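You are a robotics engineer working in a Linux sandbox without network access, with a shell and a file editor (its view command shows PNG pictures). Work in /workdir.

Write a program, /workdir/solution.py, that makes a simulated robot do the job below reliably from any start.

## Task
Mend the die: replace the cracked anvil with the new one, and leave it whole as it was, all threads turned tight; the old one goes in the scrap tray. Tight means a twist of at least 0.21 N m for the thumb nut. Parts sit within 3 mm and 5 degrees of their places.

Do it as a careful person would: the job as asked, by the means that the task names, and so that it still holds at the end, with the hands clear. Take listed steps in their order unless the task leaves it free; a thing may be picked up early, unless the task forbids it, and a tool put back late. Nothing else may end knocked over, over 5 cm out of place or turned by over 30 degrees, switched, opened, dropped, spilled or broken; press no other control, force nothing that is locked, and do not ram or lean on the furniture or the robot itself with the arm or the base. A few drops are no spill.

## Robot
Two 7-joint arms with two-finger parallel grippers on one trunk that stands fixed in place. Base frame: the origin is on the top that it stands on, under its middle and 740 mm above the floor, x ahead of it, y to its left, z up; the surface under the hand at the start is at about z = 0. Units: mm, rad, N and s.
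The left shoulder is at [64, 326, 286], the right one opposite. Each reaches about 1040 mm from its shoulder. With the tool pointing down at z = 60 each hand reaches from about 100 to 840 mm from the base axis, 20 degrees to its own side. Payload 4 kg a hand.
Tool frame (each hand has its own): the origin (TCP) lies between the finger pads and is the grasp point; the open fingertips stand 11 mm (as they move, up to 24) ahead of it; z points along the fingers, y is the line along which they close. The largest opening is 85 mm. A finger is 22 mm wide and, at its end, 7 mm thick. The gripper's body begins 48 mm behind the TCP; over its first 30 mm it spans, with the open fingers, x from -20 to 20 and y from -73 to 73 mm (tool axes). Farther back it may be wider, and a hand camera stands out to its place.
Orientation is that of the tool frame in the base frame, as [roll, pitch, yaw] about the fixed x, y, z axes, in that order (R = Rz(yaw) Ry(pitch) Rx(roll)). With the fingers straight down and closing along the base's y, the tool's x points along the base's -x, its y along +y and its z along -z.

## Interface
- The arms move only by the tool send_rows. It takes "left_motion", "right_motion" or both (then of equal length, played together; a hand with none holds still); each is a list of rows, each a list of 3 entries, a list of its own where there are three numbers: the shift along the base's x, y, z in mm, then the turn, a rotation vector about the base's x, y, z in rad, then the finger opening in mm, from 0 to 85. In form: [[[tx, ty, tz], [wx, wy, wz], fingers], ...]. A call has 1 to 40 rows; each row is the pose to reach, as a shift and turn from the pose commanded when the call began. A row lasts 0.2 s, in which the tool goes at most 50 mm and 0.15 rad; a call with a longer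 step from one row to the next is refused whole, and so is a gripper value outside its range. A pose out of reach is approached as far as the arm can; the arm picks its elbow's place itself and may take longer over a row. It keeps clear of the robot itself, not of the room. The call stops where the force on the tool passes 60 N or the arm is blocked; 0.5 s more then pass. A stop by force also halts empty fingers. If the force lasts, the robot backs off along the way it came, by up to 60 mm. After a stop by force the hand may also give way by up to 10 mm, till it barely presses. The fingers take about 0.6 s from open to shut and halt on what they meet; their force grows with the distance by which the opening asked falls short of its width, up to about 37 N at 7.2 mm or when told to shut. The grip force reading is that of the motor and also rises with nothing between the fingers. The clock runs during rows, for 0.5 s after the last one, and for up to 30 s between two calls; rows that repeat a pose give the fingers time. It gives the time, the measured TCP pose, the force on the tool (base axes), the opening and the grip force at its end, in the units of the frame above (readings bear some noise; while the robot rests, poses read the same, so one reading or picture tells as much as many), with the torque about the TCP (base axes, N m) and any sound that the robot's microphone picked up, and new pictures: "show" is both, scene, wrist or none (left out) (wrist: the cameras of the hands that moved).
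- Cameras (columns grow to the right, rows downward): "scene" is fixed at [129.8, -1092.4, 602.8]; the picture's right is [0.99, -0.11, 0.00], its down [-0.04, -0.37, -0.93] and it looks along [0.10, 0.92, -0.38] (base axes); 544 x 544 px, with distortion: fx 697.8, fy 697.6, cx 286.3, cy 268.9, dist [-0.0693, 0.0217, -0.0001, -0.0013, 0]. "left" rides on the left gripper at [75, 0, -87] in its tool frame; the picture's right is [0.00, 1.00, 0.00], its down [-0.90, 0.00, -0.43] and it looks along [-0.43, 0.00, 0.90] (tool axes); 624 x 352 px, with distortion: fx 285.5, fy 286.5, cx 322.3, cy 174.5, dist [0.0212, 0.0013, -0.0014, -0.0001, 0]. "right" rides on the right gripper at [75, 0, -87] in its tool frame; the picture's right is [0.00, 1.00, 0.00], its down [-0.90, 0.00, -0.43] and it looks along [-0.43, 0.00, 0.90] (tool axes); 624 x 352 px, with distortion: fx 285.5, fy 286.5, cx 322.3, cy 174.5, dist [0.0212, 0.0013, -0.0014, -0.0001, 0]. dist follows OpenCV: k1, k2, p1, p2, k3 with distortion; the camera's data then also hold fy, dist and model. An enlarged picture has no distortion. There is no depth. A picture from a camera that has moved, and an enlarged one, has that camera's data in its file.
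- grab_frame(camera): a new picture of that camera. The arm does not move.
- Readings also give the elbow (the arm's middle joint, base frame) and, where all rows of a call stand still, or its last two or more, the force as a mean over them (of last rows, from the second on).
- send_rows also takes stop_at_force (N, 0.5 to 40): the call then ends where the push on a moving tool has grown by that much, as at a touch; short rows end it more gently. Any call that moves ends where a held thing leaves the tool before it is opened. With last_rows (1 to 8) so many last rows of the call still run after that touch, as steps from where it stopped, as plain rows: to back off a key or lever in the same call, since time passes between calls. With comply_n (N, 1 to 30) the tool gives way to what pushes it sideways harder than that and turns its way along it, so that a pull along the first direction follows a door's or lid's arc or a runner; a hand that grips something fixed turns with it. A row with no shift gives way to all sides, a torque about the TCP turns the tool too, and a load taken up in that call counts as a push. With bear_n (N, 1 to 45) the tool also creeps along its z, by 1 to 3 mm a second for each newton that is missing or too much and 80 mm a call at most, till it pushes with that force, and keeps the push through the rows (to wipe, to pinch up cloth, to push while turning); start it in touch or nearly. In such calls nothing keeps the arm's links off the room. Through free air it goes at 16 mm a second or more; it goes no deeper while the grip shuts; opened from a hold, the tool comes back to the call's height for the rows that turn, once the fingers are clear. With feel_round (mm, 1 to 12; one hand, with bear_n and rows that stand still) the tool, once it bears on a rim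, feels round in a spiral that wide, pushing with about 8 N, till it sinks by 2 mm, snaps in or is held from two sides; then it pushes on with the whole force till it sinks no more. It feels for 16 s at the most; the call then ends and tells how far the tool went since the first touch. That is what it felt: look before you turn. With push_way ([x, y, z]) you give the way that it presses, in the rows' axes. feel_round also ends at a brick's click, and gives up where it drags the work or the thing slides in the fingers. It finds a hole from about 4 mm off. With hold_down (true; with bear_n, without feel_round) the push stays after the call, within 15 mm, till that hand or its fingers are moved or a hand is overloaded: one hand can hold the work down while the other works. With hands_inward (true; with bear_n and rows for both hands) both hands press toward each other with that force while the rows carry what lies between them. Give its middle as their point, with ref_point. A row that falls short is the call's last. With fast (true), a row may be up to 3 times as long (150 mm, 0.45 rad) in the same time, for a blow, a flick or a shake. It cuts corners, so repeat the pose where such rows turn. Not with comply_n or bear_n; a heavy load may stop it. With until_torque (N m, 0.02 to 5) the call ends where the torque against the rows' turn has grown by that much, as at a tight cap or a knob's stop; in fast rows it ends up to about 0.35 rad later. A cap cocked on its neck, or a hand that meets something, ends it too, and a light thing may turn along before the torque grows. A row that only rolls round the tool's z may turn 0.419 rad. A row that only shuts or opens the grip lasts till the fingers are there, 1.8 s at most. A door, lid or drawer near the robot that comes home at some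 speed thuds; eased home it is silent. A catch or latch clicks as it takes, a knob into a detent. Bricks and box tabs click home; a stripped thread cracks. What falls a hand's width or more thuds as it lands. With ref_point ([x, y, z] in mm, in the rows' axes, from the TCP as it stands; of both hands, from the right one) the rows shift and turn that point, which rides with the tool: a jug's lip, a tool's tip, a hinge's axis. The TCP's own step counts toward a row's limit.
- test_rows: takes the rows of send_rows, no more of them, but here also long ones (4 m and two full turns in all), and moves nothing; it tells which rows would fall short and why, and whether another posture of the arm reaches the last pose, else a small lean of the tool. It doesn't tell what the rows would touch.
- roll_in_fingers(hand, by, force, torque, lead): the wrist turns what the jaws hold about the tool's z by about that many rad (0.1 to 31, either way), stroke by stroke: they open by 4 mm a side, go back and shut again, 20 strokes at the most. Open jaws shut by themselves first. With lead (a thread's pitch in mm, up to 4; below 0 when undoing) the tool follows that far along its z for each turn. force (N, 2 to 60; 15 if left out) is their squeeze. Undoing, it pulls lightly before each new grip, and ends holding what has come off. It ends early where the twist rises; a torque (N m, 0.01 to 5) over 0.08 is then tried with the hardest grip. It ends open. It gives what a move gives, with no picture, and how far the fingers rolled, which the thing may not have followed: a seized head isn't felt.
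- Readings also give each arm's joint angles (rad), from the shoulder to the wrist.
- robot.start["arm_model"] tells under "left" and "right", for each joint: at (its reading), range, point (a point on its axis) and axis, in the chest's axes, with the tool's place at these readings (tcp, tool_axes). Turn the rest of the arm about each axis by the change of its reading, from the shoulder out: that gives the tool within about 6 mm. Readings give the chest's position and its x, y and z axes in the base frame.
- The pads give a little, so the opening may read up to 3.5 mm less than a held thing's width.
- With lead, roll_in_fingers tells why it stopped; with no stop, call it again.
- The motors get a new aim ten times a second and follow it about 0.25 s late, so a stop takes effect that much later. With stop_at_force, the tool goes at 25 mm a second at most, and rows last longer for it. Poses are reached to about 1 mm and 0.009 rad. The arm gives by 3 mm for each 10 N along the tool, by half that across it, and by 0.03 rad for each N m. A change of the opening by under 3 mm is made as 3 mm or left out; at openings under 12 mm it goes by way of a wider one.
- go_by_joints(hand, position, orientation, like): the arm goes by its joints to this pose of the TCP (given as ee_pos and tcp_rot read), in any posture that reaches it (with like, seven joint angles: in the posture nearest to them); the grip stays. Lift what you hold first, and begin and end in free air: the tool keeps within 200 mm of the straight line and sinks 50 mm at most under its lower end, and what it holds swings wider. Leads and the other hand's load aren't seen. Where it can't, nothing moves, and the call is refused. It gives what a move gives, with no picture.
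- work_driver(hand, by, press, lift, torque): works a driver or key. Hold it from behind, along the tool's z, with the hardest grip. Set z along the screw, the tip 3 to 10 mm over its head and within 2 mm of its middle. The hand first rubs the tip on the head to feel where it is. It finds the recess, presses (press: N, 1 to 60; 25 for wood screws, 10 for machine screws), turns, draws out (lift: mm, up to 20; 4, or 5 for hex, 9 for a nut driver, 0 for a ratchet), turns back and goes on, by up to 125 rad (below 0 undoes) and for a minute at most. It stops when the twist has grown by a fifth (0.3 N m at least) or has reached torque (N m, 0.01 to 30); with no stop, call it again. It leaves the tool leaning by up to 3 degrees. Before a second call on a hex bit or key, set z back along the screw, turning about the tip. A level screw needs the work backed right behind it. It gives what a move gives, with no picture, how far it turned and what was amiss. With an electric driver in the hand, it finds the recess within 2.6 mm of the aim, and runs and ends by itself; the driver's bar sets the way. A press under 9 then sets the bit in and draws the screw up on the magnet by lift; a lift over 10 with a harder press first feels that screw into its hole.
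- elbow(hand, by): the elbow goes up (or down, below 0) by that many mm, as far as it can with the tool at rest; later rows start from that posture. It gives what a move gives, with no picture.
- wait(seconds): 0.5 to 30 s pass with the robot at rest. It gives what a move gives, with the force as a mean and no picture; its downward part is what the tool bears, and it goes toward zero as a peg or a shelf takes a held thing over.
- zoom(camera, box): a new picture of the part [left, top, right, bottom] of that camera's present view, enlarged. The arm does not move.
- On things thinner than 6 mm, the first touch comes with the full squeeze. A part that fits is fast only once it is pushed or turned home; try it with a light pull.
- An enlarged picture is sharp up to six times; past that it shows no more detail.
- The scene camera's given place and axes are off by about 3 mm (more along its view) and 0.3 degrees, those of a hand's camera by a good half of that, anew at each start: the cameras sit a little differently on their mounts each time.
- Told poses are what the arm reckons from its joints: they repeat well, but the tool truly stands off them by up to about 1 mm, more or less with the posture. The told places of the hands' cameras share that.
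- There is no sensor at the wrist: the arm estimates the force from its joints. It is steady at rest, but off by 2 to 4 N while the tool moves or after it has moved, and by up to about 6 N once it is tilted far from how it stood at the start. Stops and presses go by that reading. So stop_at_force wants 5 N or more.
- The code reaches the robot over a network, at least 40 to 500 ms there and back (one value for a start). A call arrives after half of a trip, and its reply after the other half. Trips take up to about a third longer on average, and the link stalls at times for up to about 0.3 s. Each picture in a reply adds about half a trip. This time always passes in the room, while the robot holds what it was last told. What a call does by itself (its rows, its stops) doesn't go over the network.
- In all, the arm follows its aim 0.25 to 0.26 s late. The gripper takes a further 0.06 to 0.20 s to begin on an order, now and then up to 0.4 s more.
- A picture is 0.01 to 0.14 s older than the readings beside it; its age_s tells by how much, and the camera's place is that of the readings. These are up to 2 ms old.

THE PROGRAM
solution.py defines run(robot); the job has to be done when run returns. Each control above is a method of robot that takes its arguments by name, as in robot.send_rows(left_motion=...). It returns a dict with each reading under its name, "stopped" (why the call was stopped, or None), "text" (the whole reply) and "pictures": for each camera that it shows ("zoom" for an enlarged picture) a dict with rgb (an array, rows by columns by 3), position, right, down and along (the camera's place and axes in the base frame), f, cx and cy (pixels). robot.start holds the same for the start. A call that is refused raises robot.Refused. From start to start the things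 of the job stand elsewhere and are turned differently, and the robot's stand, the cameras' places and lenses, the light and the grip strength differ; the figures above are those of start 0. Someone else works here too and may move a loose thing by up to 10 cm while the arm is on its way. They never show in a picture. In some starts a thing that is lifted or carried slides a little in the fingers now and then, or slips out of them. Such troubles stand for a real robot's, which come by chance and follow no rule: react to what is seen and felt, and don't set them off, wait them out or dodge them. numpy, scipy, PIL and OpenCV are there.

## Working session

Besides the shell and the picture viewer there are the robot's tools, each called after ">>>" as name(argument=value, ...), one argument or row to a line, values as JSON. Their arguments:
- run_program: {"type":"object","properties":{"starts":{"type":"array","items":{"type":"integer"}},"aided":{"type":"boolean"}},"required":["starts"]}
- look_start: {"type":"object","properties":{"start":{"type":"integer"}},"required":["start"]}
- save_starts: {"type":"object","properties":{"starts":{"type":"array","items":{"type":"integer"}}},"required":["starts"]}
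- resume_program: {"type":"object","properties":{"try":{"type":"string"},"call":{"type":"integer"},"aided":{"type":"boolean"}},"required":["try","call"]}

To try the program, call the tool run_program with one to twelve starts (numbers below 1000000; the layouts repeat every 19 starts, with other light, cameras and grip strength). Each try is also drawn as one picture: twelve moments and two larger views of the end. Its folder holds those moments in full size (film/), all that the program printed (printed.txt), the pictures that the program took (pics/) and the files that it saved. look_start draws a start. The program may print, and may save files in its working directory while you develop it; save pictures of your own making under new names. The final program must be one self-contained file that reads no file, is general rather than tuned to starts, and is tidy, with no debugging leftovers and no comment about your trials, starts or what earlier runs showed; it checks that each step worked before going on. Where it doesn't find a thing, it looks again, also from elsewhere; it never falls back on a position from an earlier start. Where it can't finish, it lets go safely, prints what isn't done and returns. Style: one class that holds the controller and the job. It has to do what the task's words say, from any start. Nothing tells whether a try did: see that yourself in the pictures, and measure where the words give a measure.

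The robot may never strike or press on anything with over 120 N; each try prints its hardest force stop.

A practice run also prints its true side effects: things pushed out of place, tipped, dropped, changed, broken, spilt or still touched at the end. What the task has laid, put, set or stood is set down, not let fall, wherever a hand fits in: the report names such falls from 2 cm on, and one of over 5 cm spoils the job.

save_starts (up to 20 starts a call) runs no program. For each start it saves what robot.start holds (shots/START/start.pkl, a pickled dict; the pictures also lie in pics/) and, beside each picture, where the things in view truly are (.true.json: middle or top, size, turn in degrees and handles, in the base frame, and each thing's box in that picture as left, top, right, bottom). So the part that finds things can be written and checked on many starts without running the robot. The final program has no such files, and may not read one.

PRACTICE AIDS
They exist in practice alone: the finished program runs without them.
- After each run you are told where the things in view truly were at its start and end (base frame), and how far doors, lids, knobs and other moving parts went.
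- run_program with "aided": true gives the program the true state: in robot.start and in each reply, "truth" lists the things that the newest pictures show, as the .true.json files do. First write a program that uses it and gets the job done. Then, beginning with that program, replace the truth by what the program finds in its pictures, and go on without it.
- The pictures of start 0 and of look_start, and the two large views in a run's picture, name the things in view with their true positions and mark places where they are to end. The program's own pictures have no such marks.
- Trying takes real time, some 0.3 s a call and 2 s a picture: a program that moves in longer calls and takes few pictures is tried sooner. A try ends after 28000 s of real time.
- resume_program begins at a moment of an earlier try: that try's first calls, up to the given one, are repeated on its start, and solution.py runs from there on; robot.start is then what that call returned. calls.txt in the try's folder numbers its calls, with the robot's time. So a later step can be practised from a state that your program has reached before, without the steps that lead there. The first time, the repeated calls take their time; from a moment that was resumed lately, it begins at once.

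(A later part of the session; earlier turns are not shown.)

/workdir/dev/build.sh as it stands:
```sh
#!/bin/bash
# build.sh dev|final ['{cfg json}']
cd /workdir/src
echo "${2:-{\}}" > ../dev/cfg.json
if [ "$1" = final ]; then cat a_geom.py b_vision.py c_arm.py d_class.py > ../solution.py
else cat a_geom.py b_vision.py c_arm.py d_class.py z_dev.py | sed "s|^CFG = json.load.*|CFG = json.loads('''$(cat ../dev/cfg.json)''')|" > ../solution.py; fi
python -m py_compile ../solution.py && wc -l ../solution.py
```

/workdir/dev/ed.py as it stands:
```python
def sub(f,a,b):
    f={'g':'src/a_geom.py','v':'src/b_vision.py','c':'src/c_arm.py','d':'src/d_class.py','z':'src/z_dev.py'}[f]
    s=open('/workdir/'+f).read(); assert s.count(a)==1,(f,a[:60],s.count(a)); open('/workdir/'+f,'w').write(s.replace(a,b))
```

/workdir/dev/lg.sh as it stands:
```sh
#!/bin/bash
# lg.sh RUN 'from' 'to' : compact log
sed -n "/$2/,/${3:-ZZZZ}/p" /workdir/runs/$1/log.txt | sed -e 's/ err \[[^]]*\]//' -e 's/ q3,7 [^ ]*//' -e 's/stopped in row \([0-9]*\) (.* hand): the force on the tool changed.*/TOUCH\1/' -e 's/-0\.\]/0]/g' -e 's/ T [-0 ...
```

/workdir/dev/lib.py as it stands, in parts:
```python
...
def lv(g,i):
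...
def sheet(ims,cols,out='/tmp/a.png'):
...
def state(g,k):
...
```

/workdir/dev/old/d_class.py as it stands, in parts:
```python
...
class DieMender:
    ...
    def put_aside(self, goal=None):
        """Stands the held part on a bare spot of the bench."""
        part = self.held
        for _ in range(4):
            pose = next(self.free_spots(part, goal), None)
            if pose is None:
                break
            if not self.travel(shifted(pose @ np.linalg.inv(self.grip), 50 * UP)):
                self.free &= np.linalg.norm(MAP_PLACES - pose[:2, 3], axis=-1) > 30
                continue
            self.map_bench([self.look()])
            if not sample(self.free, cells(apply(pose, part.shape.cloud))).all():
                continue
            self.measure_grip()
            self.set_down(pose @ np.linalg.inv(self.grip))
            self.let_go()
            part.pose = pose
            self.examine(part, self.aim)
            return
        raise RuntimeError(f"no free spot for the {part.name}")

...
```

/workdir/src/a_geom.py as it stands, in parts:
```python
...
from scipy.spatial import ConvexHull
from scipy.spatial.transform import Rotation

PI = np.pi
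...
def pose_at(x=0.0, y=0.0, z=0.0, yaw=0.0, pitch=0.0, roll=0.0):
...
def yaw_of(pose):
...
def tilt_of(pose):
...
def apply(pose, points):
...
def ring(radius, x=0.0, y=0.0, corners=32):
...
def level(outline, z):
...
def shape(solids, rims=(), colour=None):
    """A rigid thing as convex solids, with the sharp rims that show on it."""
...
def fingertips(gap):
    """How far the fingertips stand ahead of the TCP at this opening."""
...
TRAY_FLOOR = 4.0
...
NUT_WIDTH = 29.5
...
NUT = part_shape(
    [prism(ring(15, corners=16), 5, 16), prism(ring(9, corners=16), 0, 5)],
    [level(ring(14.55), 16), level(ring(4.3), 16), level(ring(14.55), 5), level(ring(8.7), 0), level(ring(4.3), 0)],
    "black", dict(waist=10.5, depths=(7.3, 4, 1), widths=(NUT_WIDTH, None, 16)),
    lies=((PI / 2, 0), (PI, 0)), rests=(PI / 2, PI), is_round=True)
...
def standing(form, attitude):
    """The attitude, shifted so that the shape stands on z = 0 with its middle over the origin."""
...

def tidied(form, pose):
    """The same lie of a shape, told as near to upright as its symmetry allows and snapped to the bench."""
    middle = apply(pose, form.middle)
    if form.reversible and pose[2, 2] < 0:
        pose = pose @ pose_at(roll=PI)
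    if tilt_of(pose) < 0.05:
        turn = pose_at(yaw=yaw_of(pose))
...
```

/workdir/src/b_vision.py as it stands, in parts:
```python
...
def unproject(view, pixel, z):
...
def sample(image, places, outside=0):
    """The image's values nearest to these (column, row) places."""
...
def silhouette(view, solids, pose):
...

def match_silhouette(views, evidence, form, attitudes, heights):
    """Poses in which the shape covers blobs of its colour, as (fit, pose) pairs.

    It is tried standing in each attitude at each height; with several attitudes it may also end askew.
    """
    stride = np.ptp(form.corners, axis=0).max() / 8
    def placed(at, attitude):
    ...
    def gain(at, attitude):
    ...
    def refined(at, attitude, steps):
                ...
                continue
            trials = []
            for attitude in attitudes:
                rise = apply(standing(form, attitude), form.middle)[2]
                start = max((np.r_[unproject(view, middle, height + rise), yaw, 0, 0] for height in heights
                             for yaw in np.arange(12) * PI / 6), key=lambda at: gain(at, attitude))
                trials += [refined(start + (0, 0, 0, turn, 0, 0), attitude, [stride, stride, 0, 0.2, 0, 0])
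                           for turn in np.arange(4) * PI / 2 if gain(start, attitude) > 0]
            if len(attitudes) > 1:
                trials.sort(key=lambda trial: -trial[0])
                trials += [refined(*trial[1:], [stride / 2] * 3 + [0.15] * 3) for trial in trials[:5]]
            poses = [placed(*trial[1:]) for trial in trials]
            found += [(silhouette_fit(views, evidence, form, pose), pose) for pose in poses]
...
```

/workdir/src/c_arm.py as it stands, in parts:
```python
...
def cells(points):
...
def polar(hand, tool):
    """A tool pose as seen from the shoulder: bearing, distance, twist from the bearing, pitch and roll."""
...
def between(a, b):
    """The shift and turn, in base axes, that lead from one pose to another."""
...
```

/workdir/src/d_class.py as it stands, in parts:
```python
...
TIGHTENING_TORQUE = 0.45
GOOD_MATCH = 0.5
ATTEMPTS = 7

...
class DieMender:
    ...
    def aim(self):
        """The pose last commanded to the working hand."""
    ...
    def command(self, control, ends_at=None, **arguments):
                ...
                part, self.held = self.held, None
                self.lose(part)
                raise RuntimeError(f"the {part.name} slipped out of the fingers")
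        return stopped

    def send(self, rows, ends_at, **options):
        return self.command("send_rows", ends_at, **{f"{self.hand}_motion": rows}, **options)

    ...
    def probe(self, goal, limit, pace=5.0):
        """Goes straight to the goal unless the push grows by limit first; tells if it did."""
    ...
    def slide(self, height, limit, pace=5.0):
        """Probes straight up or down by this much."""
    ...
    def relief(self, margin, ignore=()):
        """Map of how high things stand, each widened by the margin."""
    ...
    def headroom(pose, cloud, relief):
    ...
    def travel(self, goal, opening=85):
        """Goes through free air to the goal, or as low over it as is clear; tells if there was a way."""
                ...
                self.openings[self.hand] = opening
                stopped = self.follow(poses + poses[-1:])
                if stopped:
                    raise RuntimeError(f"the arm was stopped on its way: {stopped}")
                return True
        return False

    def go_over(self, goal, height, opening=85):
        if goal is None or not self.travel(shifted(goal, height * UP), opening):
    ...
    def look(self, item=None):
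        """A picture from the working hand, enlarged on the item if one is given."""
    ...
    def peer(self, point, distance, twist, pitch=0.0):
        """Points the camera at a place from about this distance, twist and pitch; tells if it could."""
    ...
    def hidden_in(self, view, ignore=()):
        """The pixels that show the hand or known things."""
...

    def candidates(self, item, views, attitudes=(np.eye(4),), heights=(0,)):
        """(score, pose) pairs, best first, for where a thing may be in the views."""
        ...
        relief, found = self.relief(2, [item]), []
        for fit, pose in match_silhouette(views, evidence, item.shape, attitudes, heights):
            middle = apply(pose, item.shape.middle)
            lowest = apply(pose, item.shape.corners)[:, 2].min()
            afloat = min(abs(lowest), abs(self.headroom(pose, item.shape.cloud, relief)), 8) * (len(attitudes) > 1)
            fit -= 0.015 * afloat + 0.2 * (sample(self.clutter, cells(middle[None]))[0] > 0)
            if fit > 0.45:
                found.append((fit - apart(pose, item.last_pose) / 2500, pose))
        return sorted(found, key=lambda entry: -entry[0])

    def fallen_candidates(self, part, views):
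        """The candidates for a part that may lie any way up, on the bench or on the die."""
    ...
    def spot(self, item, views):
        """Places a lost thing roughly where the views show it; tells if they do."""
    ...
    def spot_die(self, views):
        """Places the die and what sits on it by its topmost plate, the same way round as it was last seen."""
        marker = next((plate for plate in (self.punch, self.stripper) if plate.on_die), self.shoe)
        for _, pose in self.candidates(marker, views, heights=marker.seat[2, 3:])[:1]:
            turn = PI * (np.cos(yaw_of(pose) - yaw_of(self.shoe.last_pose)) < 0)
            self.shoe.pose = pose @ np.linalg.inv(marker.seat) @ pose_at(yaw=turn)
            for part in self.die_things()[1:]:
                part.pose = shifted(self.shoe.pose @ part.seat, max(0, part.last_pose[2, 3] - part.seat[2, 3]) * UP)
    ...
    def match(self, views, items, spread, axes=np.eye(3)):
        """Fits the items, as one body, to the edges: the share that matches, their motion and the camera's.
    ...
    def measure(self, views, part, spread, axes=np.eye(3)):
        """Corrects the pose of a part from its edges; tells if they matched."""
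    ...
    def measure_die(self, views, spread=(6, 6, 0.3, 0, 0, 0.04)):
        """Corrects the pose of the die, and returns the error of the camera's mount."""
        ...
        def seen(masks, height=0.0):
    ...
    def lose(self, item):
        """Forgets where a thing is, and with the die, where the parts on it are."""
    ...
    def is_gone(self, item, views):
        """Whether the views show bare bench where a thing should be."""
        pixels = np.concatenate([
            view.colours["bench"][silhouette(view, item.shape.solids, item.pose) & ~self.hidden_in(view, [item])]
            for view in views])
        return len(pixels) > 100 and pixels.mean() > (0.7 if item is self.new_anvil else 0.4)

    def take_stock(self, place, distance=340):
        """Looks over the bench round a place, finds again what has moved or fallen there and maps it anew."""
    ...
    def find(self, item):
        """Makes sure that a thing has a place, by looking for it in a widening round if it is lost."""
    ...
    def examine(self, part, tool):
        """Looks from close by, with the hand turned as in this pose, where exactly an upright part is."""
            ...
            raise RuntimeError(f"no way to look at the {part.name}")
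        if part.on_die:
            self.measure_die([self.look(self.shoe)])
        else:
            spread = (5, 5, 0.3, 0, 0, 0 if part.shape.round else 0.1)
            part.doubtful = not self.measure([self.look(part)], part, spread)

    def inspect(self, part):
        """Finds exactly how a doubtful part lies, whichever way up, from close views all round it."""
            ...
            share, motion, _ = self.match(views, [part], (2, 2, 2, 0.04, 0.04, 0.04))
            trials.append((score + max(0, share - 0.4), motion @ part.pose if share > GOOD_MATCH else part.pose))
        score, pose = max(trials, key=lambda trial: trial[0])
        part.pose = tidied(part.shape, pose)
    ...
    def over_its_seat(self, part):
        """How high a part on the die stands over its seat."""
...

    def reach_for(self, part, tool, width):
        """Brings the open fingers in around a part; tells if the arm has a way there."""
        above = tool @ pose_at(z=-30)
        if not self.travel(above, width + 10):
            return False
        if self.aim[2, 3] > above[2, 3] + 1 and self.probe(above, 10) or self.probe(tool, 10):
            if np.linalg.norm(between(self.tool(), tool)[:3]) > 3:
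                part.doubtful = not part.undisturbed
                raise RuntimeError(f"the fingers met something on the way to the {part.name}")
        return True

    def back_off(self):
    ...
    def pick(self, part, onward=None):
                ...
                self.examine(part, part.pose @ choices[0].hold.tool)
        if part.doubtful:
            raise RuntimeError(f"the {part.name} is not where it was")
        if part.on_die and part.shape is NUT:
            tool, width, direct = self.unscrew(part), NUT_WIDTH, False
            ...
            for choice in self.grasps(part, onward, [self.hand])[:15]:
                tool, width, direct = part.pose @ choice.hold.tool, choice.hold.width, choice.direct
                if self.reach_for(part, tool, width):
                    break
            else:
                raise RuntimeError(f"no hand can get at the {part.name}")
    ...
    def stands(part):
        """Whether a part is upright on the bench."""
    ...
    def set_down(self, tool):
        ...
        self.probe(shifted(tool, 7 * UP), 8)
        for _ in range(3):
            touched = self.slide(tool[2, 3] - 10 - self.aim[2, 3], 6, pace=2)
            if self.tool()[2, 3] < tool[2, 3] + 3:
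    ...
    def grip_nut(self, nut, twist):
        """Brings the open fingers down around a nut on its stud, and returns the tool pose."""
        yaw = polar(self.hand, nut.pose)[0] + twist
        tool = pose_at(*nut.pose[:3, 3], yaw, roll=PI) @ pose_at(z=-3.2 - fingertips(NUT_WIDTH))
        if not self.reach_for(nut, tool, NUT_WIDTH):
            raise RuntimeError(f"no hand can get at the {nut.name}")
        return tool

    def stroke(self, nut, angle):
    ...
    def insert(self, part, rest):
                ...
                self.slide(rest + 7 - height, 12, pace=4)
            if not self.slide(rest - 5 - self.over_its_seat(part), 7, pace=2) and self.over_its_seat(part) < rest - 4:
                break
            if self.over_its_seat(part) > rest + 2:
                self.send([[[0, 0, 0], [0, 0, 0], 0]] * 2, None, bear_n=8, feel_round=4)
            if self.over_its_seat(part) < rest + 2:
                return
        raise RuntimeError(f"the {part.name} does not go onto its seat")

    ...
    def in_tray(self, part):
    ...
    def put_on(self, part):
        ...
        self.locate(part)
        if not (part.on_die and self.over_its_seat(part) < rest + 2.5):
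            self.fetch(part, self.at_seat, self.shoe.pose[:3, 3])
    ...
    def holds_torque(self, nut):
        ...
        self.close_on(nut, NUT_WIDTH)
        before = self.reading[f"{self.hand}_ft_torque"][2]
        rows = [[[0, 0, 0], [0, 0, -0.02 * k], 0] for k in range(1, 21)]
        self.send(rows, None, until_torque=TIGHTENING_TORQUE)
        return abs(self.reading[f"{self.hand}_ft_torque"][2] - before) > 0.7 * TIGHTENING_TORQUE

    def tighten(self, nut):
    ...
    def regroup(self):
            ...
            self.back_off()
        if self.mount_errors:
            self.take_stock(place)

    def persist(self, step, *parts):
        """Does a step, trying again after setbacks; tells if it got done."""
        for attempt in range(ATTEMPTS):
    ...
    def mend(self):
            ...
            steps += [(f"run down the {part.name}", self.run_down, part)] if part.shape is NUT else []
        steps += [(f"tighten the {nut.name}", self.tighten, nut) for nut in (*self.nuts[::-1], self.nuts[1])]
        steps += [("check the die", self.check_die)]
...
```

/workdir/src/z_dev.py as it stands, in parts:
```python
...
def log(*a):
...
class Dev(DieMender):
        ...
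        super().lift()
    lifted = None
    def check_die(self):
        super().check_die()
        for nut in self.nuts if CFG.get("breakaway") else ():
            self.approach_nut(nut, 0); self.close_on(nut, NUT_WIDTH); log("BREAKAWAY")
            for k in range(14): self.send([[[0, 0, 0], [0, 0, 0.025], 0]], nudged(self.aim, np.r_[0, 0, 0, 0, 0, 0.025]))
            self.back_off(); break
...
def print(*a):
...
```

```bash
cd /workdir; W=190 dev/lg.sh 020_start5 'STEP 9' 'STEP 10' | grep -v "^# [0-9]* t[0-9]* [lr]  [0-9]*  .*g 8[45]"; echo; W=190 dev/lg.sh 020_start3 'STEP 10' 'STEP 11' | grep -v "^# [0-9]* t[0-9]* [lr]  [0-9]*  .*g 8[45]"
```

```text
STEP 9 put_on new anvil # 223 t463
GRASP new anvil 165 right 0.55 34 direct lean 0 swing 0
MEAS [37] new anvil 0.93 [292.9,-2.8,13.4,49.2,0] true[293,-3,14,-131,0]
GRASP new anvil 80 right 0.55 34 direct lean 0 swing 0
# 228 t470 r  4  [293.3,-3,59.7,48.9,0.3] F [-1.3,-0.1,-0.2] g 43.70
# 229 t472 r  7 10 [293.7,-2.3,29.7,48.9,0.3] F [-0.8,1,-1] g 43.70
# 230 t473 r  1  [293.4,-2,29.7,49,0.3] F [-0.6,1.4,-0.5] g 34.10
# 231 t474 r  4 30 [293.3,-2,44.6,49,0.3] F [-2.2,-1.2,-4] g 34.10
# 233 t479 r  17  [152.6,133.9,67.7,108.1,0.3] F [-1.3,0.5,-5.2] g 34.10
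MEAS [38] new anvil 0.79 [152.7,133.3,51.4,108.1,0.3] true[153,133,51,-72,0]
MEAS [38] new anvil 0.81 [152.7,133.2,51.2,108.1,0.6] true[153,133,51,-72,0]
GRIP new anvil True [0.2,-0.1,0.1] 0.03
# 235 t481 r  3  [152.6,133.1,56.8,108,0.2] F [-2,0.1,-4.6] g 34.10
# 236 t483 r  5 6 [152.6,133,48.5,108,0.2] F [-1.7,-1.2,-3.6] g 34.10
# 237 t485 r  5 7 [152.3,133,48,108.1,0.1] F [-2.1,-0.9,-3.3] g 34.10 TOUCH
# 238 t502 r  2  [151.8,132.8,48,108,0.1] F [2.6,-1.1,3.7] g 34.10 the right tool went since the first touch: [-0.7, -0.2, 0.0]
# 239 t503 r  4 7 [152,132.1,48,107.9,0.2] F [-1.4,-0.6,-2.4] g 34.10 TOUCH
# 240 t521 r  2  [151.8,132.1,48,108.2,0.1] F [-0.6,0.8,6.1] g 34.10 the right tool went since the first touch: [0.0, -0.5, 0.0]
# 241 t522 r  4 7 [151.9,131.8,48,108.2,0.1] F [0.7,1.4,-4] g 34.10 TOUCH
# 242 t540 r  2  [152.2,133.6,48.2,108.6,1.6] F [-2.1,-8.5,2] g 34.10 the right tool went since the first touch: [0.2, 1.5, 0.3]
PRINT Setback: the new anvil does not go onto its seat.
# 243 t541 r  4 30 [152.2,138.7,62.3,108.8,0.9] F [-0.8,-1.4,-4.2] g 34.10
# 245 t546 r  17  [297.1,61.3,69.3,18.8,1] F [-1.2,-0.9,-3.2] g 34.10
MEAS [40] new anvil 0.80 [296.5,61,52.9,18.8,1] true[297,61,53,-161,1]
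MEAS [40] new anvil 0.82 [296.3,60.9,52.6,18.8,0.8] true[297,61,53,-161,1]
GRIP new anvil True [-0.2,0.1,0.1] 0.01
# 248 t549 r  7 8 [297.4,61.5,36,18.8,0.9] F [-1.6,0,-3.7] g 34.10
# 249 t551 r  9 6 [297.2,62,30,18.9,0.9] F [-2,-0.3,-4.7] g 34.10 TOUCH
# 250 t552 r  1  [297.4,62.3,30.1,18.9,1] F [-2,-0.2,-2] g 44.50
# 251 t555 r  7 20 [296.9,61.9,60.4,18.9,1] F [-2.7,1.2,-1.4] g 44.50
MEAS [41] new anvil 0.86 [297.2,61.9,13.4,18.9,0] true[297,61,14,-161,0]
GRASP new anvil 220 right 0.81 34 direct lean 0 swing 0
MEAS [46] new anvil 0.90 [297.2,62,13.3,18.9,0] true[297,61,14,-161,0]
GRASP new anvil 121 right 0.67 34 direct lean 0 swing 0
# 271 t587 r  4  [297.2,67,59.7,19,1] F [-1,0.6,-1.4] g 43.70
# 272 t589 r  7 10 [297.5,67.5,37.8,19,0.9] F [-0.6,-0.6,-1.3] g 43.70 TOUCH
PRINT Setback: the fingers met something on the way to the new anvil.
# 273 t590 r  1  [297.6,67.6,38.7,19,1] F [-0.8,-0.5,-0.8] g 43.70
# 274 t592 r  6 20 [297.3,66.9,68.6,19,1] F [-0.2,0.1,-2] g 43.70
CAND [51, 52, 53, 54] new anvil 0.85 [297.1,62,13.5,19.1,0] ['0.85/0', '0.85/0', '0.85/0', '0.85/2'] true[297,61,14,-161,0]
INSP new anvil [297.2,62.1,13.5,-161.2,0] true[297,61,14,-161,0]  0.73/0 0.73/0 0.74/0 0.74/0 0.73/0 0.73/0 0.73/0 0.73/0 0.37/180 0.37/180 0.73/0
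GRASP new anvil 222 right 0.75 34 direct lean 0 swing 0
MEAS [55] new anvil 0.87 [297.3,62,13.4,-161,0] true[297,61,14,-161,0]
GRASP new anvil 121 right 0.67 34 direct lean 0 swing 0
# 303 t640 r  4  [296.9,66.7,60.5,19.1,0.6] F [-1,0.2,-1] g 44.50
# 304 t642 r  7 10 [297.3,67.3,30.1,19.1,0.6] F [-1.5,0.1,0] g 44.50
# 305 t643 r  1  [297.6,67.2,30.4,19.1,0.6] F [-2.1,-2.2,-0.7] g 34.10
# 306 t645 r  4 30 [297.2,68,45.9,19.1,0.6] F [-0.9,-0.4,-4] g 34.10
# 308 t649 r  17  [151.9,139.4,68.7,108.4,0.8] F [-1.8,-0.5,-3.5] g 34.10
MEAS [56] new anvil 0.73 [152.7,137.4,51.7,-71.6,0.8] true[153,137,52,-72,0]
MEAS [56] new anvil 0.77 [152.7,137.2,51.5,-71.6,0.4] true[153,137,52,-72,0]
GRIP new anvil True [-0.1,0.1,0] 0.02
# 310 t652 r  3  [151.6,140,58.6,108.3,0.8] F [-1,-0.8,-2.9] g 34.10
# 311 t654 r  5 6 [151.6,140,54.8,108.3,0.8] F [-1.6,-0.2,-2.2] g 34.10 TOUCH
# 312 t655 r  7 7 [151.5,140.3,54.7,108.2,0.8] F [-1.1,-1.1,-2.5] g 34.10 TOUCH
# 313 t666 r  2  [151.4,134.3,48,108.3,0.2] F [-0.1,-0.3,-3.6] g 34.10 the right tool went since the first touch: [-0.5, -6.4, -6.5] stopped in row 2 (right hand): it sank and bears again, o
# 314 t668 r  1  [151.4,134.4,48.2,108.3,0.3] F [-1,-0.4,-1.6] g 44.50
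# 315 t669 r  6 20 [151.5,134.2,78,108.3,0.3] F [-1.8,0.3,-0.3] g 44.50
MEAS [57] new anvil 0.83 [151.8,132.4,29.5,-71.6,0] true[152,132,30,-72,0]
STEP 10 put_on stripper plate # 318 t672

STEP 10 put_on stripper plate # 243 t473
GRASP stripper plate 4 right 1.08 50 direct lean 0 swing 0
MEAS [40] stripper plate 1.00 [380.1,-112.3,2.8,-79.5,0] true[380,-113,3,-79,0]
GRASP stripper plate 2 right 1.06 50 direct lean 0 swing 0
# 248 t480 r  3  [379.4,-112.5,56.8,100.3,0.4] F [2.4,-0.3,1.8] g 60.00
# 249 t481 r  2 10 [379.5,-112,50.8,100.3,0.4] F [2.6,-1.2,1.2] g 60.00
# 250 t483 r  7 10 [380.1,-112.5,24.1,100.4,0.6] F [1.8,-3.4,8.9] g 60.40
# 251 t484 r  1  [383.4,-111.1,29.8,100.3,0.3] F [3.8,-2.1,22] g 0.00
PRINT Setback: the fingers did not close on the stripper plate.
# 252 t486 r  6 20 [380.4,-112.8,35.1,100.3,0.3] F [1,-1.3,0.2] g 0.00 stopped in row 3 (right hand): the held thing left the tool; the commanded pose is now the measured one
CAND [41, 42, 43, 44] stripper plate 0.88 [372.6,-175.3,3,98.5,0] ['0.88/0', '0.88/0', '0.88/0', '0.87/2'] true[373,-175,3,-81,0]
CAND [41, 42, 43, 44] thumb nut 1 [] true[224,212,8,99,0]
CAND [45, 46, 47, 48] stripper plate 0.88 [372.7,-174.7,4.3,98.4,1.4] ['0.88/1', '0.88/0', '0.88/0', '0.88/0'] true[373,-175,3,-81,0]
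INSP stripper plate [372.8,-174.6,3,98.4,0] true[373,-175,3,-81,0]  0.98/0 0.98/0 0.98/0 0.98/0 0.98/0 0.98/0 0.98/0 0.98/0 0.98/0 0.29/29 0.98/0
GRASP stripper plate 4 right 1.53 50 direct lean 0 swing 0
MEAS [49] stripper plate 1.00 [372.7,-174.6,3,98.5,0] true[373,-175,3,-81,0]
GRASP stripper plate 2 right 1.48 50 direct lean 0 swing 0
# 281 t536 r  31  [372.2,-175,56.8,-81.4,0.1] F [3.1,-1.1,0.4] g 60.40
# 282 t538 r  2 10 [372.7,-174.8,52,-81.4,0.1] F [0.4,-0.4,0.5] g 60.40
# 283 t540 r  7 10 [372.6,-175.1,20.9,-81.4,0.1] F [1.6,-2.1,0.9] g 60.40
# 284 t541 r  1  [372.4,-175.1,21.2,-81.4,0.1] F [1,-1.9,0.5] g 50.00
# 285 t543 r  4 30 [372.1,-175,36.8,-81.4,0.1] F [1.2,-1,-1.7] g 50.00
# 287 t550 r  31  [242.5,52,134.3,100.2,0.1] F [2,-2.4,-0.6] g 50.00
MEAS [50] stripper plate 0.97 [242.8,51.7,116,-79.8,0.1] true[243,52,116,100,0]
MEAS [50] stripper plate 0.96 [242.8,51.4,115.6,-79.8,0.1] true[243,52,116,100,0]
GRIP stripper plate True [0.1,0.3,0.1] -0.06
# 289 t552 r  3  [242.4,51.2,126.4,100.1,0.1] F [1.2,-1.4,-0.8] g 50.00
# 290 t554 r  5 6 [242.6,50.8,117,100.2,0.1] F [1.6,-1.6,-0.5] g 50.00
# 291 t557 r  14 12 [242.6,51.5,61.9,100.1,0.1] F [2.4,-2.3,-0.5] g 50.00
# 292 t559 r  6 7 [242.4,51.7,55.3,100.1,0.1] F [3.6,-2.1,0.1] g 50.00 TOUCH
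# 293 t560 r  1  [242.5,51.8,55.4,100.1,0.1] F [3.9,-1.7,2.9] g 60.40
# 294 t562 r  6 20 [242.5,51.8,85.4,100.1,0.1] F [1.7,-2.9,0.5] g 60.40
MEAS [51] stripper plate 0.99 [242.7,51.7,36.8,-79.9,0] true[243,51,37,100,0]
STEP 11 put_on spring 1 # 297 t565
```

```bash
cd /workdir/dev; python - <<'E'
from lib import *
ims=[]
for run,ids in(('020_start3',range(41,45)),('020_start17',range(50,54))):
    for i in ids:
        v=lv(run,i); p=v.poses['thumb nut 1']; s=silhouette(v,NUT.solids,p)&~v.covered
        print(run,i,p[:3,3].round(),s.sum(),v.colours['bench'][s].mean().round(2) if s.any() else '', v.colours['black'][s].mean().round(2) if s.any() else '',[t['centre'] for t in v.truth if t['name']=='thumb nut'])
        if s.any():
            im=v.rgb.copy(); cs,_=cv2.findContours(s.astype(np.uint8),0,1); cv2.drawContours(im,cs,-1,(255,0,255),1); ims.append(im)
ims+=[cv2.imread(f'/workdir/runs/020_start17/m{i:03d}.jpg')[...,::-1] for i in (45,46,47,48)]
sheet(ims,3)
E
```

```text
020_start3 41 [224. 212.   0.] 0   [[224.0, 212.0, 8.0], [307.0, -100.0, 8.0]]
020_start3 42 [224. 212.   0.] 0   [[224.0, 212.0, 8.0], [307.0, -100.0, 8.0]]
020_start3 43 [224. 212.   0.] 0   [[224.0, 212.0, 8.0], [307.0, -100.0, 8.0]]
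020_start3 44 [224. 212.   0.] 191 0.59 0.41 [[224.0, 212.0, 8.0], [307.0, -100.0, 8.0]]
020_start17 50 [488. -39.  -0.] 663 0.41 0.59 [[487.0, -38.0, 8.0], [594.0, 94.0, 8.0]]
020_start17 51 [488. -39.  -0.] 0   [[487.0, -38.0, 8.0], [594.0, 94.0, 8.0]]
020_start17 52 [488. -39.  -0.] 0   [[487.0, -38.0, 8.0], [594.0, 94.0, 8.0]]
020_start17 53 [488. -39.  -0.] 0   [[487.0, -38.0, 8.0], [594.0, 94.0, 8.0]]
```

View /tmp/a.png

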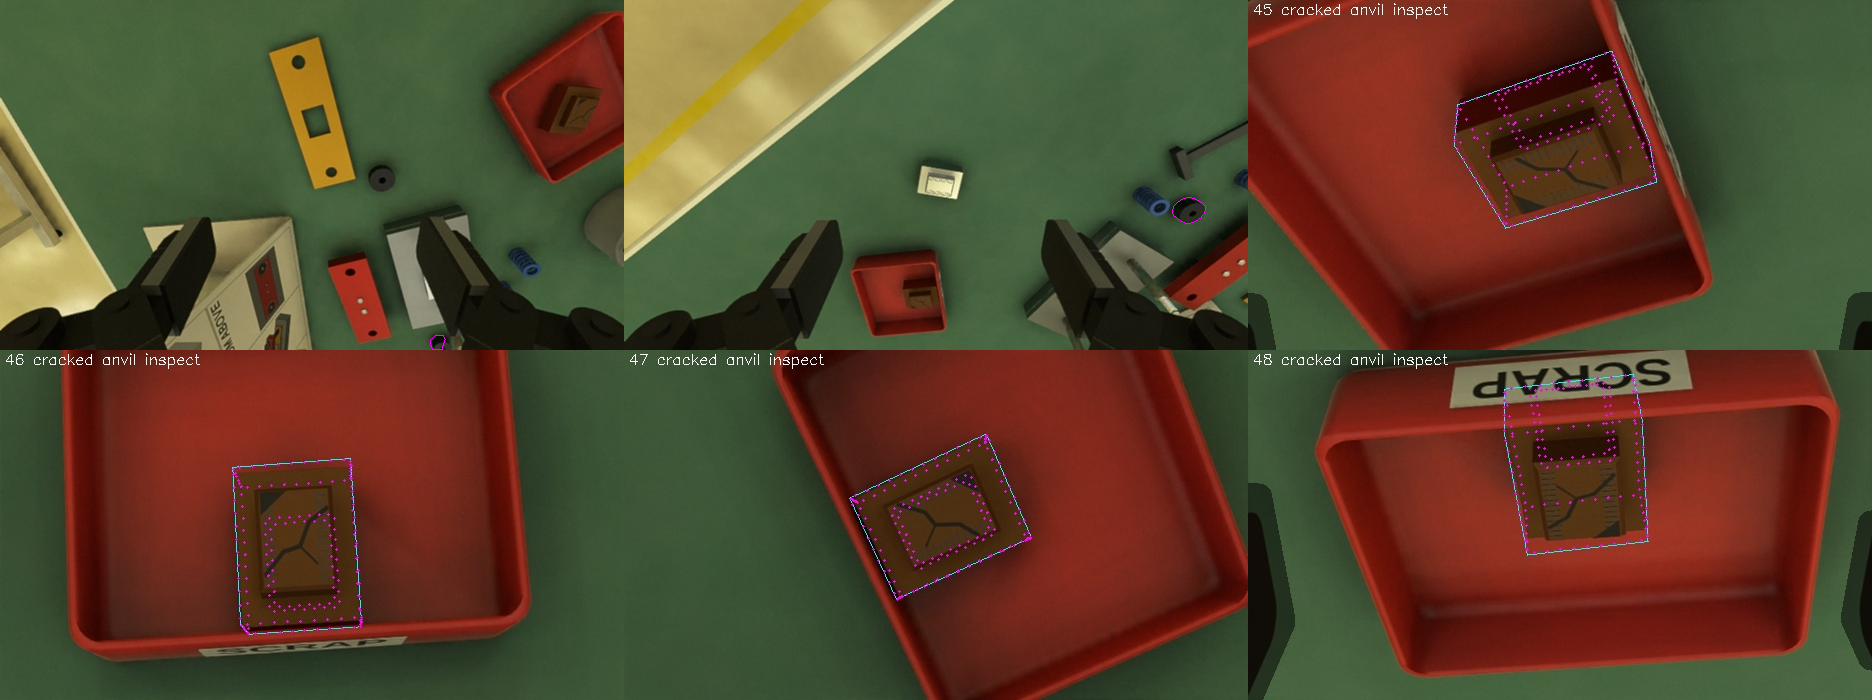

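```bash
cd /workdir/dev; python - <<'E'
exec(open('ed.py').read())
# candidates at each plausible height, deduped, same way round
sub('v','''def match_silhouette(views, evidence, form, attitudes, heights):
    """Poses in which the shape covers blobs of its colour, as (fit, pose) pairs.

    It is tried standing in each attitude at each height; with several attitudes it may also end askew.
    """''','''def match_silhouette(views, evidence, form, attitudes, heights, relief):
    """Poses in which the shape covers blobs of its colour, as (fit, pose) pairs.

    It is tried standing in each attitude at the first height, and at the others where the relief
    could bear it; with several attitudes it may also end askew.
    """''')
sub('v','''            for attitude in attitudes:
                rise = apply(standing(form, attitude), form.middle)[2]
                start = max((np.r_[unproject(view, middle, height + rise), yaw, 0, 0] for height in heights
                             for yaw in np.arange(12) * PI / 6), key=lambda at: gain(at, attitude))
                trials += [refined(start + (0, 0, 0, turn, 0, 0), attitude, [stride, stride, 0, 0.2, 0, 0])
                           for turn in np.arange(4) * PI / 2 if gain(start, attitude) > 0]
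''','''            for attitude, height in itertools.product(attitudes, heights):
                place = unproject(view, middle, height + apply(standing(form, attitude), form.middle)[2])
                if height == heights[0] or sample(relief, cells(place + level(ring(8), 0))).max() > height - 3:
                    start = max((np.r_[place, yaw, 0, 0] for yaw in np.arange(12) * PI / 6),
                                key=lambda at: gain(at, attitude))
                    trials += [refined(start + (0, 0, 0, turn, 0, 0), attitude, [stride, stride, 0, 0.2, 0, 0])
                               for turn in np.arange(4) * PI / 2 if gain(start, attitude) > 0]
''')
sub('v','''                trials.sort(key=lambda trial: -trial[0])
                trials += [refined(*trial[1:], [stride / 2] * 3 + [0.15] * 3) for trial in trials[:5]]
''','''                best = distinct(form, [(trial[0], placed(*trial[1:]), trial) for trial in trials])
                trials += [refined(*trial[1:], [stride / 2] * 3 + [0.15] * 3) for _, _, trial in best[:5]]
''')
sub('g','''def tidied(form, pose):''','''def distinct(form, entries):
    """Of entries that begin with a score and a pose, the best for each different lie of the shape, best first."""
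    kept = []
    for entry in sorted(entries, key=lambda entry: -entry[0]):
        corners = apply(entry[1], form.corners)
        if all(cdist(corners, apply(other[1], form.corners)).min(1).max() > 3.5 for other in kept):
            kept.append(entry)
    return kept


def tidied(form, pose):''')
sub('g','from scipy.spatial.transform','from scipy.spatial.distance import cdist\nfrom scipy.spatial.transform')
sub('d','''item.shape, attitudes, heights):
            middle''','''item.shape, attitudes, heights, relief):
            if item is not self.leaflet and pose[:3, 0] @ item.last_pose[:3, 0] < 0:
                pose = pose @ pose_at(yaw=PI)
            middle''')
sub('d','return sorted(found, key=lambda entry: -entry[0])','return distinct(item.shape, found)')
sub('d','''            turn = PI * (np.cos(yaw_of(pose) - yaw_of(self.shoe.last_pose)) < 0)
            self.shoe.pose = pose @ np.linalg.inv(marker.seat) @ pose_at(yaw=turn)
''','''            self.shoe.pose = pose @ np.linalg.inv(marker.seat)
''')
sub('d','by its topmost plate, the same way round as it was last seen."""','by its topmost plate; tells if the views show it."""')
sub('d','''        pixels = np.concatenate([
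            view.colours["bench"][silhouette(view, item.shape.solids, item.pose) & ~self.hidden_in(view, [item])]
            for view in views])
        return len(pixels) > 100 and pixels.mean() > (0.7 if item is self.new_anvil else 0.4)
''','''        bare = []
        for view in views:
            inside = silhouette(view, item.shape.solids, item.pose) & ~self.hidden_in(view, [item])
            bare += list(view.colours["bench"][inside] & (view.colours["shade"][inside] > 0.7))
        return len(bare) > 200 and np.mean(bare) > (0.7 if item is self.new_anvil else 0.5)
''')
# resync
sub('d','''                stopped = self.follow(poses + poses[-1:])
                if stopped:
''','''                stopped = self.follow(poses + poses[-1:])
                drift = between(self.aim, self.tool())
                if not stopped and (np.linalg.norm(drift[:3]) > 2 or np.linalg.norm(drift[3:]) > 0.014):
                    self.aims[self.hand] = self.tool()
                    stopped = self.follow(poses[-1:] * 2)
                if stopped:
''')
# last look
sub('d','''    def reach_for(self, part, tool, width):
        """Brings the open fingers in around a part; tells if the arm has a way there."""
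        above = tool @ pose_at(z=-30)
        if not self.travel(above, width + 10):
            return False
        if self.aim[2, 3] > above[2, 3] + 1 and self.probe(above, 10) or self.probe(tool, 10):
            if np.linalg.norm(between(self.tool(), tool)[:3]) > 3:
                part.doubtful = not part.undisturbed
                raise RuntimeError(f"the fingers met something on the way to the {part.name}")
        return True
''','''    def reach_for(self, part, hold, width):
        """Brings the open fingers to this pose in a part's frame; tells if the arm has a way there."""
        above = part.pose @ hold @ pose_at(z=-30)
        if not self.travel(above, width + 10):
            return False
        touched = self.aim[2, 3] > above[2, 3] + 1 and self.probe(above, 10)
        if not touched and self.stands(part):
            self.confirm(part, 1.5)
        if touched or self.probe(part.pose @ hold, 10) and self.tool()[2, 3] > (part.pose @ hold)[2, 3] + 3:
            part.doubtful = not part.undisturbed
            raise RuntimeError(f"the fingers met something on the way to the {part.name}")
        return True
''')
sub('d','''        else:
            spread = (5, 5, 0.3, 0, 0, 0 if part.shape.round else 0.1)
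            part.doubtful = not self.measure([self.look(part)], part, spread)
''','''        else:
            self.confirm(part, 5)

    def confirm(self, part, leeway):
        """Corrects the pose of an upright part, which should be about this near to where it is thought to be."""
        spread = (leeway, leeway, 0.3, 0, 0, 0 if part.shape.round else leeway / 50)
        part.doubtful = not self.measure([self.look(part)], part, spread)
        if part.doubtful:
            raise RuntimeError(f"the {part.name} is not where it was")
''')
sub('d','''        if part.doubtful:
            raise RuntimeError(f"the {part.name} is not where it was")
        if part.on_die and part.shape is NUT:''','''        if part.on_die and part.shape is NUT:''')
sub('d','''                tool, width, direct = part.pose @ choice.hold.tool, choice.hold.width, choice.direct
                if self.reach_for(part, tool, width):
                    break
''','''                if self.reach_for(part, choice.hold.tool, choice.hold.width):
                    tool, width, direct = part.pose @ choice.hold.tool, choice.hold.width, choice.direct
                    break
''')
sub('d','''        """Brings the open fingers down around a nut on its stud, and returns the tool pose."""
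        yaw = polar(self.hand, nut.pose)[0] + twist
        tool = pose_at(*nut.pose[:3, 3], yaw, roll=PI) @ pose_at(z=-3.2 - fingertips(NUT_WIDTH))
        if not self.reach_for(nut, tool, NUT_WIDTH):
            raise RuntimeError(f"no hand can get at the {nut.name}")
        return tool
''','''        """Brings the open fingers down around a nut on its stud."""
        yaw = polar(self.hand, nut.pose)[0] + twist
        tool = pose_at(*nut.pose[:3, 3], yaw, roll=PI) @ pose_at(z=-3.2 - fingertips(NUT_WIDTH))
        if not self.reach_for(nut, np.linalg.inv(nut.pose) @ tool, NUT_WIDTH):
            raise RuntimeError(f"no hand can get at the {nut.name}")
''')
# seat tolerance
sub('d','''            if not self.slide(rest - 5 - self.over_its_seat(part), 7, pace=2) and self.over_its_seat(part) < rest - 4:
                break
            if self.over_its_seat(part) > rest + 2:
                self.send([[[0, 0, 0], [0, 0, 0], 0]] * 2, None, bear_n=8, feel_round=4)
            if self.over_its_seat(part) < rest + 2:
                return
''','''            if not self.slide(rest - 6 - self.over_its_seat(part), 7, pace=2) and self.over_its_seat(part) < rest - 4:
                break
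            if self.over_its_seat(part) < rest + SEAT_TOLERANCE:
                return
            self.send([[[0, 0, 0], [0, 0, 0], 0]] * 2, None, bear_n=8, feel_round=4)
''')
sub('d','''        for _ in range(3):
            height = self.over_its_seat(part)''','''        for _ in range(4):
            height = self.over_its_seat(part)''')
sub('d','GOOD_MATCH = 0.5\n','SEAT_TOLERANCE = 3.5\nGOOD_MATCH = 0.5\n')
sub('d','self.over_its_seat(part) < rest + 2.5):','self.over_its_seat(part) < rest + SEAT_TOLERANCE):')
# tray check
sub('d','''            self.lose(part)
            if not (self.peer(self.tray.pose[:3, 3], 260, *polar(self.hand, self.aim)[2:4])
                    and self.spot(part, [self.look()]) and self.in_tray(part)):
''','''            self.lose(part)
            self.peer(self.tray.pose[:3, 3], 260, *polar(self.hand, self.aim)[2:4])
            part.pose = next((pose for _, pose in self.candidates(part, [self.look()], heights=(TRAY_FLOOR,))), None)
            part.doubtful = True
            if part.pose is None or not self.in_tray(part):
''')
# torque check
sub('d','''        before = self.reading[f"{self.hand}_ft_torque"][2]
        rows = [[[0, 0, 0], [0, 0, -0.02 * k], 0] for k in range(1, 21)]
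        self.send(rows, None, until_torque=TIGHTENING_TORQUE)
        return abs(self.reading[f"{self.hand}_ft_torque"][2] - before) > 0.7 * TIGHTENING_TORQUE
''','''        rows = [[[0, 0, 0], [0, 0, -0.02 * k], 0] for k in range(1, 21)]
        return "torque grew" in (self.send(rows, None, until_torque=TIGHTENING_TORQUE) or "")
''')
sub('d','for nut in (*self.nuts[::-1], self.nuts[1])]','for nut in self.nuts[::-1] * 2]')
sub('d','''        if self.mount_errors:
            self.take_stock(place)
''','''        if self.mount_errors:
            self.take_stock(place)
            self.find(self.shoe)
            self.examine(self.shoe, self.aim)
''')
sub('d','''        if part.on_die:
            self.measure_die([self.look(self.shoe)])''','''        if part.on_die or part is self.shoe:
            self.measure_die([self.look(self.shoe)])''')
sub('z','''    lifted = None
''','''    lifted = None
    def follow(self, w, *a, **k):
        s = super().follow(w, *a, **k); d = between(self.aim, self.tool())
        if len(w) > 2 and not s and (np.linalg.norm(d[:3]) > 1.6 or np.linalg.norm(d[3:]) > 0.011): log("DRIFT", d[:3], np.degrees(d[3:]))
        return s
''')
E
grep -n "def put_aside" -A24 ../src/d_class.py; python - <<'E'
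from lib import *
d=state('020_start17',9); V=[lv('020_start17',i) for i in range(45,49)]
for v in V: v.colours['floor']&=False
p=d.old_anvil; p.last_pose=p.pose; t0=time.time()
for s,q in d.fallen_candidates(p,V)[:8]:
    p.pose=tidied(p.shape,q); sh,m,_=d.match(V,[p],(2,2,2,.04,.04,.04)); print(round(s,2),apply(q,p.shape.middle).round(1),np.degrees(tilt_of(q)).round(),round(sh,2),apply(m@p.pose,p.shape.middle).round(1))
print(time.time()-t0)
E
```

```text
729:    def put_aside(self, goal):
730-        """Stands the held part on a bare spot of the bench, as near to upright as the grip allows."""
731-        part = self.held
732-        for _ in range(6):
733-            attitude = resting(part.shape, self.grip, round(self.width))
734-            if attitude is None:
735-                attitude = standing(part.shape, pose_at(roll=PI) @ self.grip)
736-            for pose in self.free_spots(attitude, goal)[:1]:
737-                if self.travel(shifted(pose @ np.linalg.inv(self.grip), 40 * UP)):
738-                    self.map_bench([self.look()])
739-                    if sample(self.free, cells(apply(pose, part.shape.cloud))).mean() > 0.97:
740-                        if tilt_of(pose) < 0.02:
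741-                            self.measure_grip()
742-                        if self.set_down(pose @ np.linalg.inv(self.grip)):
743-                            part.pose, part.doubtful = pose, tilt_of(pose) > 0.02
744-                            if not part.doubtful:
745-                                self.examine(part, self.aim)
746-                            return
747-                self.free &= np.linalg.norm(MAP_PLACES - pose[:2, 3], axis=-1) > 40
748-        raise RuntimeError(f"no free spot for the {part.name}")
749-
750-    def locate(self, part):
751-        """Makes sure that it is known exactly how a part lies."""
752-        self.find(self.shoe)
753-        self.find(part)
0.79 [ 834.1 -123.2   25.8] 32.0 0.32 [ 835.2 -121.7   22.8]
0.75 [ 833.2 -120.7   13.5] 180.0 0.86 [ 833.2 -120.5   10.2]
0.74 [ 830.1 -119.7   21.6] 153.0 0.35 [ 830.2 -119.6   21.3]
0.73 [ 830.  -119.6   24.2] 148.0 0.24 [ 830.1 -120.8   25.8]
0.7 [ 835.3 -121.1   13.5] 0.0 0.77 [ 833.1 -120.6   18.3]
0.7 [ 833.  -120.6   17.5] 180.0 0.76 [ 832.6 -121.1   11.2]
0.68 [ 833.9 -120.9   17.5] 0.0 0.78 [ 833.  -120.6   18.3]
0.67 [ 829.7 -120.8   17. ] 90.0 0.14 [ 829.  -118.4   14.9]
3.7698264122009277
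```

```bash
cd /workdir/dev; python - <<'E'
exec(open('ed.py').read())
sub('d','''            middle = apply(pose, item.shape.middle)
            lowest = apply(pose, item.shape.corners)[:, 2].min()
            afloat = min(abs(lowest), abs(self.headroom(pose, item.shape.cloud, relief)), 8) * (len(attitudes) > 1)
            fit -= 0.015 * afloat + 0.2 * (sample(self.clutter, cells(middle[None]))[0] > 0)
''','''            fit -= 0.2 * (sample(self.clutter, cells(apply(pose, [item.shape.middle])))[0] > 0)
            fit -= 0.015 * self.afloat(item, pose, relief) * (len(attitudes) > 1)
''')
sub('d','''    def candidates(self,''','''    def afloat(self, item, pose, relief):
        """How far, up to 8 mm, a thing in this pose is from resting on the bench or on the relief."""
        lowest = apply(pose, item.shape.corners)[:, 2].min()
        return min(abs(lowest), abs(self.headroom(pose, item.shape.cloud, relief)), 8)

    def candidates(self,''')
sub('d','''        trials = []
        for score, pose in self.fallen''','''        trials, relief = [], self.relief(2, [part])
        for score, pose in self.fallen''')
sub('d','''            trials.append((score + max(0, share - 0.4), motion @ part.pose if share > GOOD_MATCH else part.pose))
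''','''            pose = motion @ part.pose if share > GOOD_MATCH else part.pose
            trials.append((score + max(0, share - 0.4) * (1 - self.afloat(part, pose, relief) / 12), pose))
''')
E
./build.sh dev '{"breakaway":1}'
```

```text
1681 ../solution.py
```

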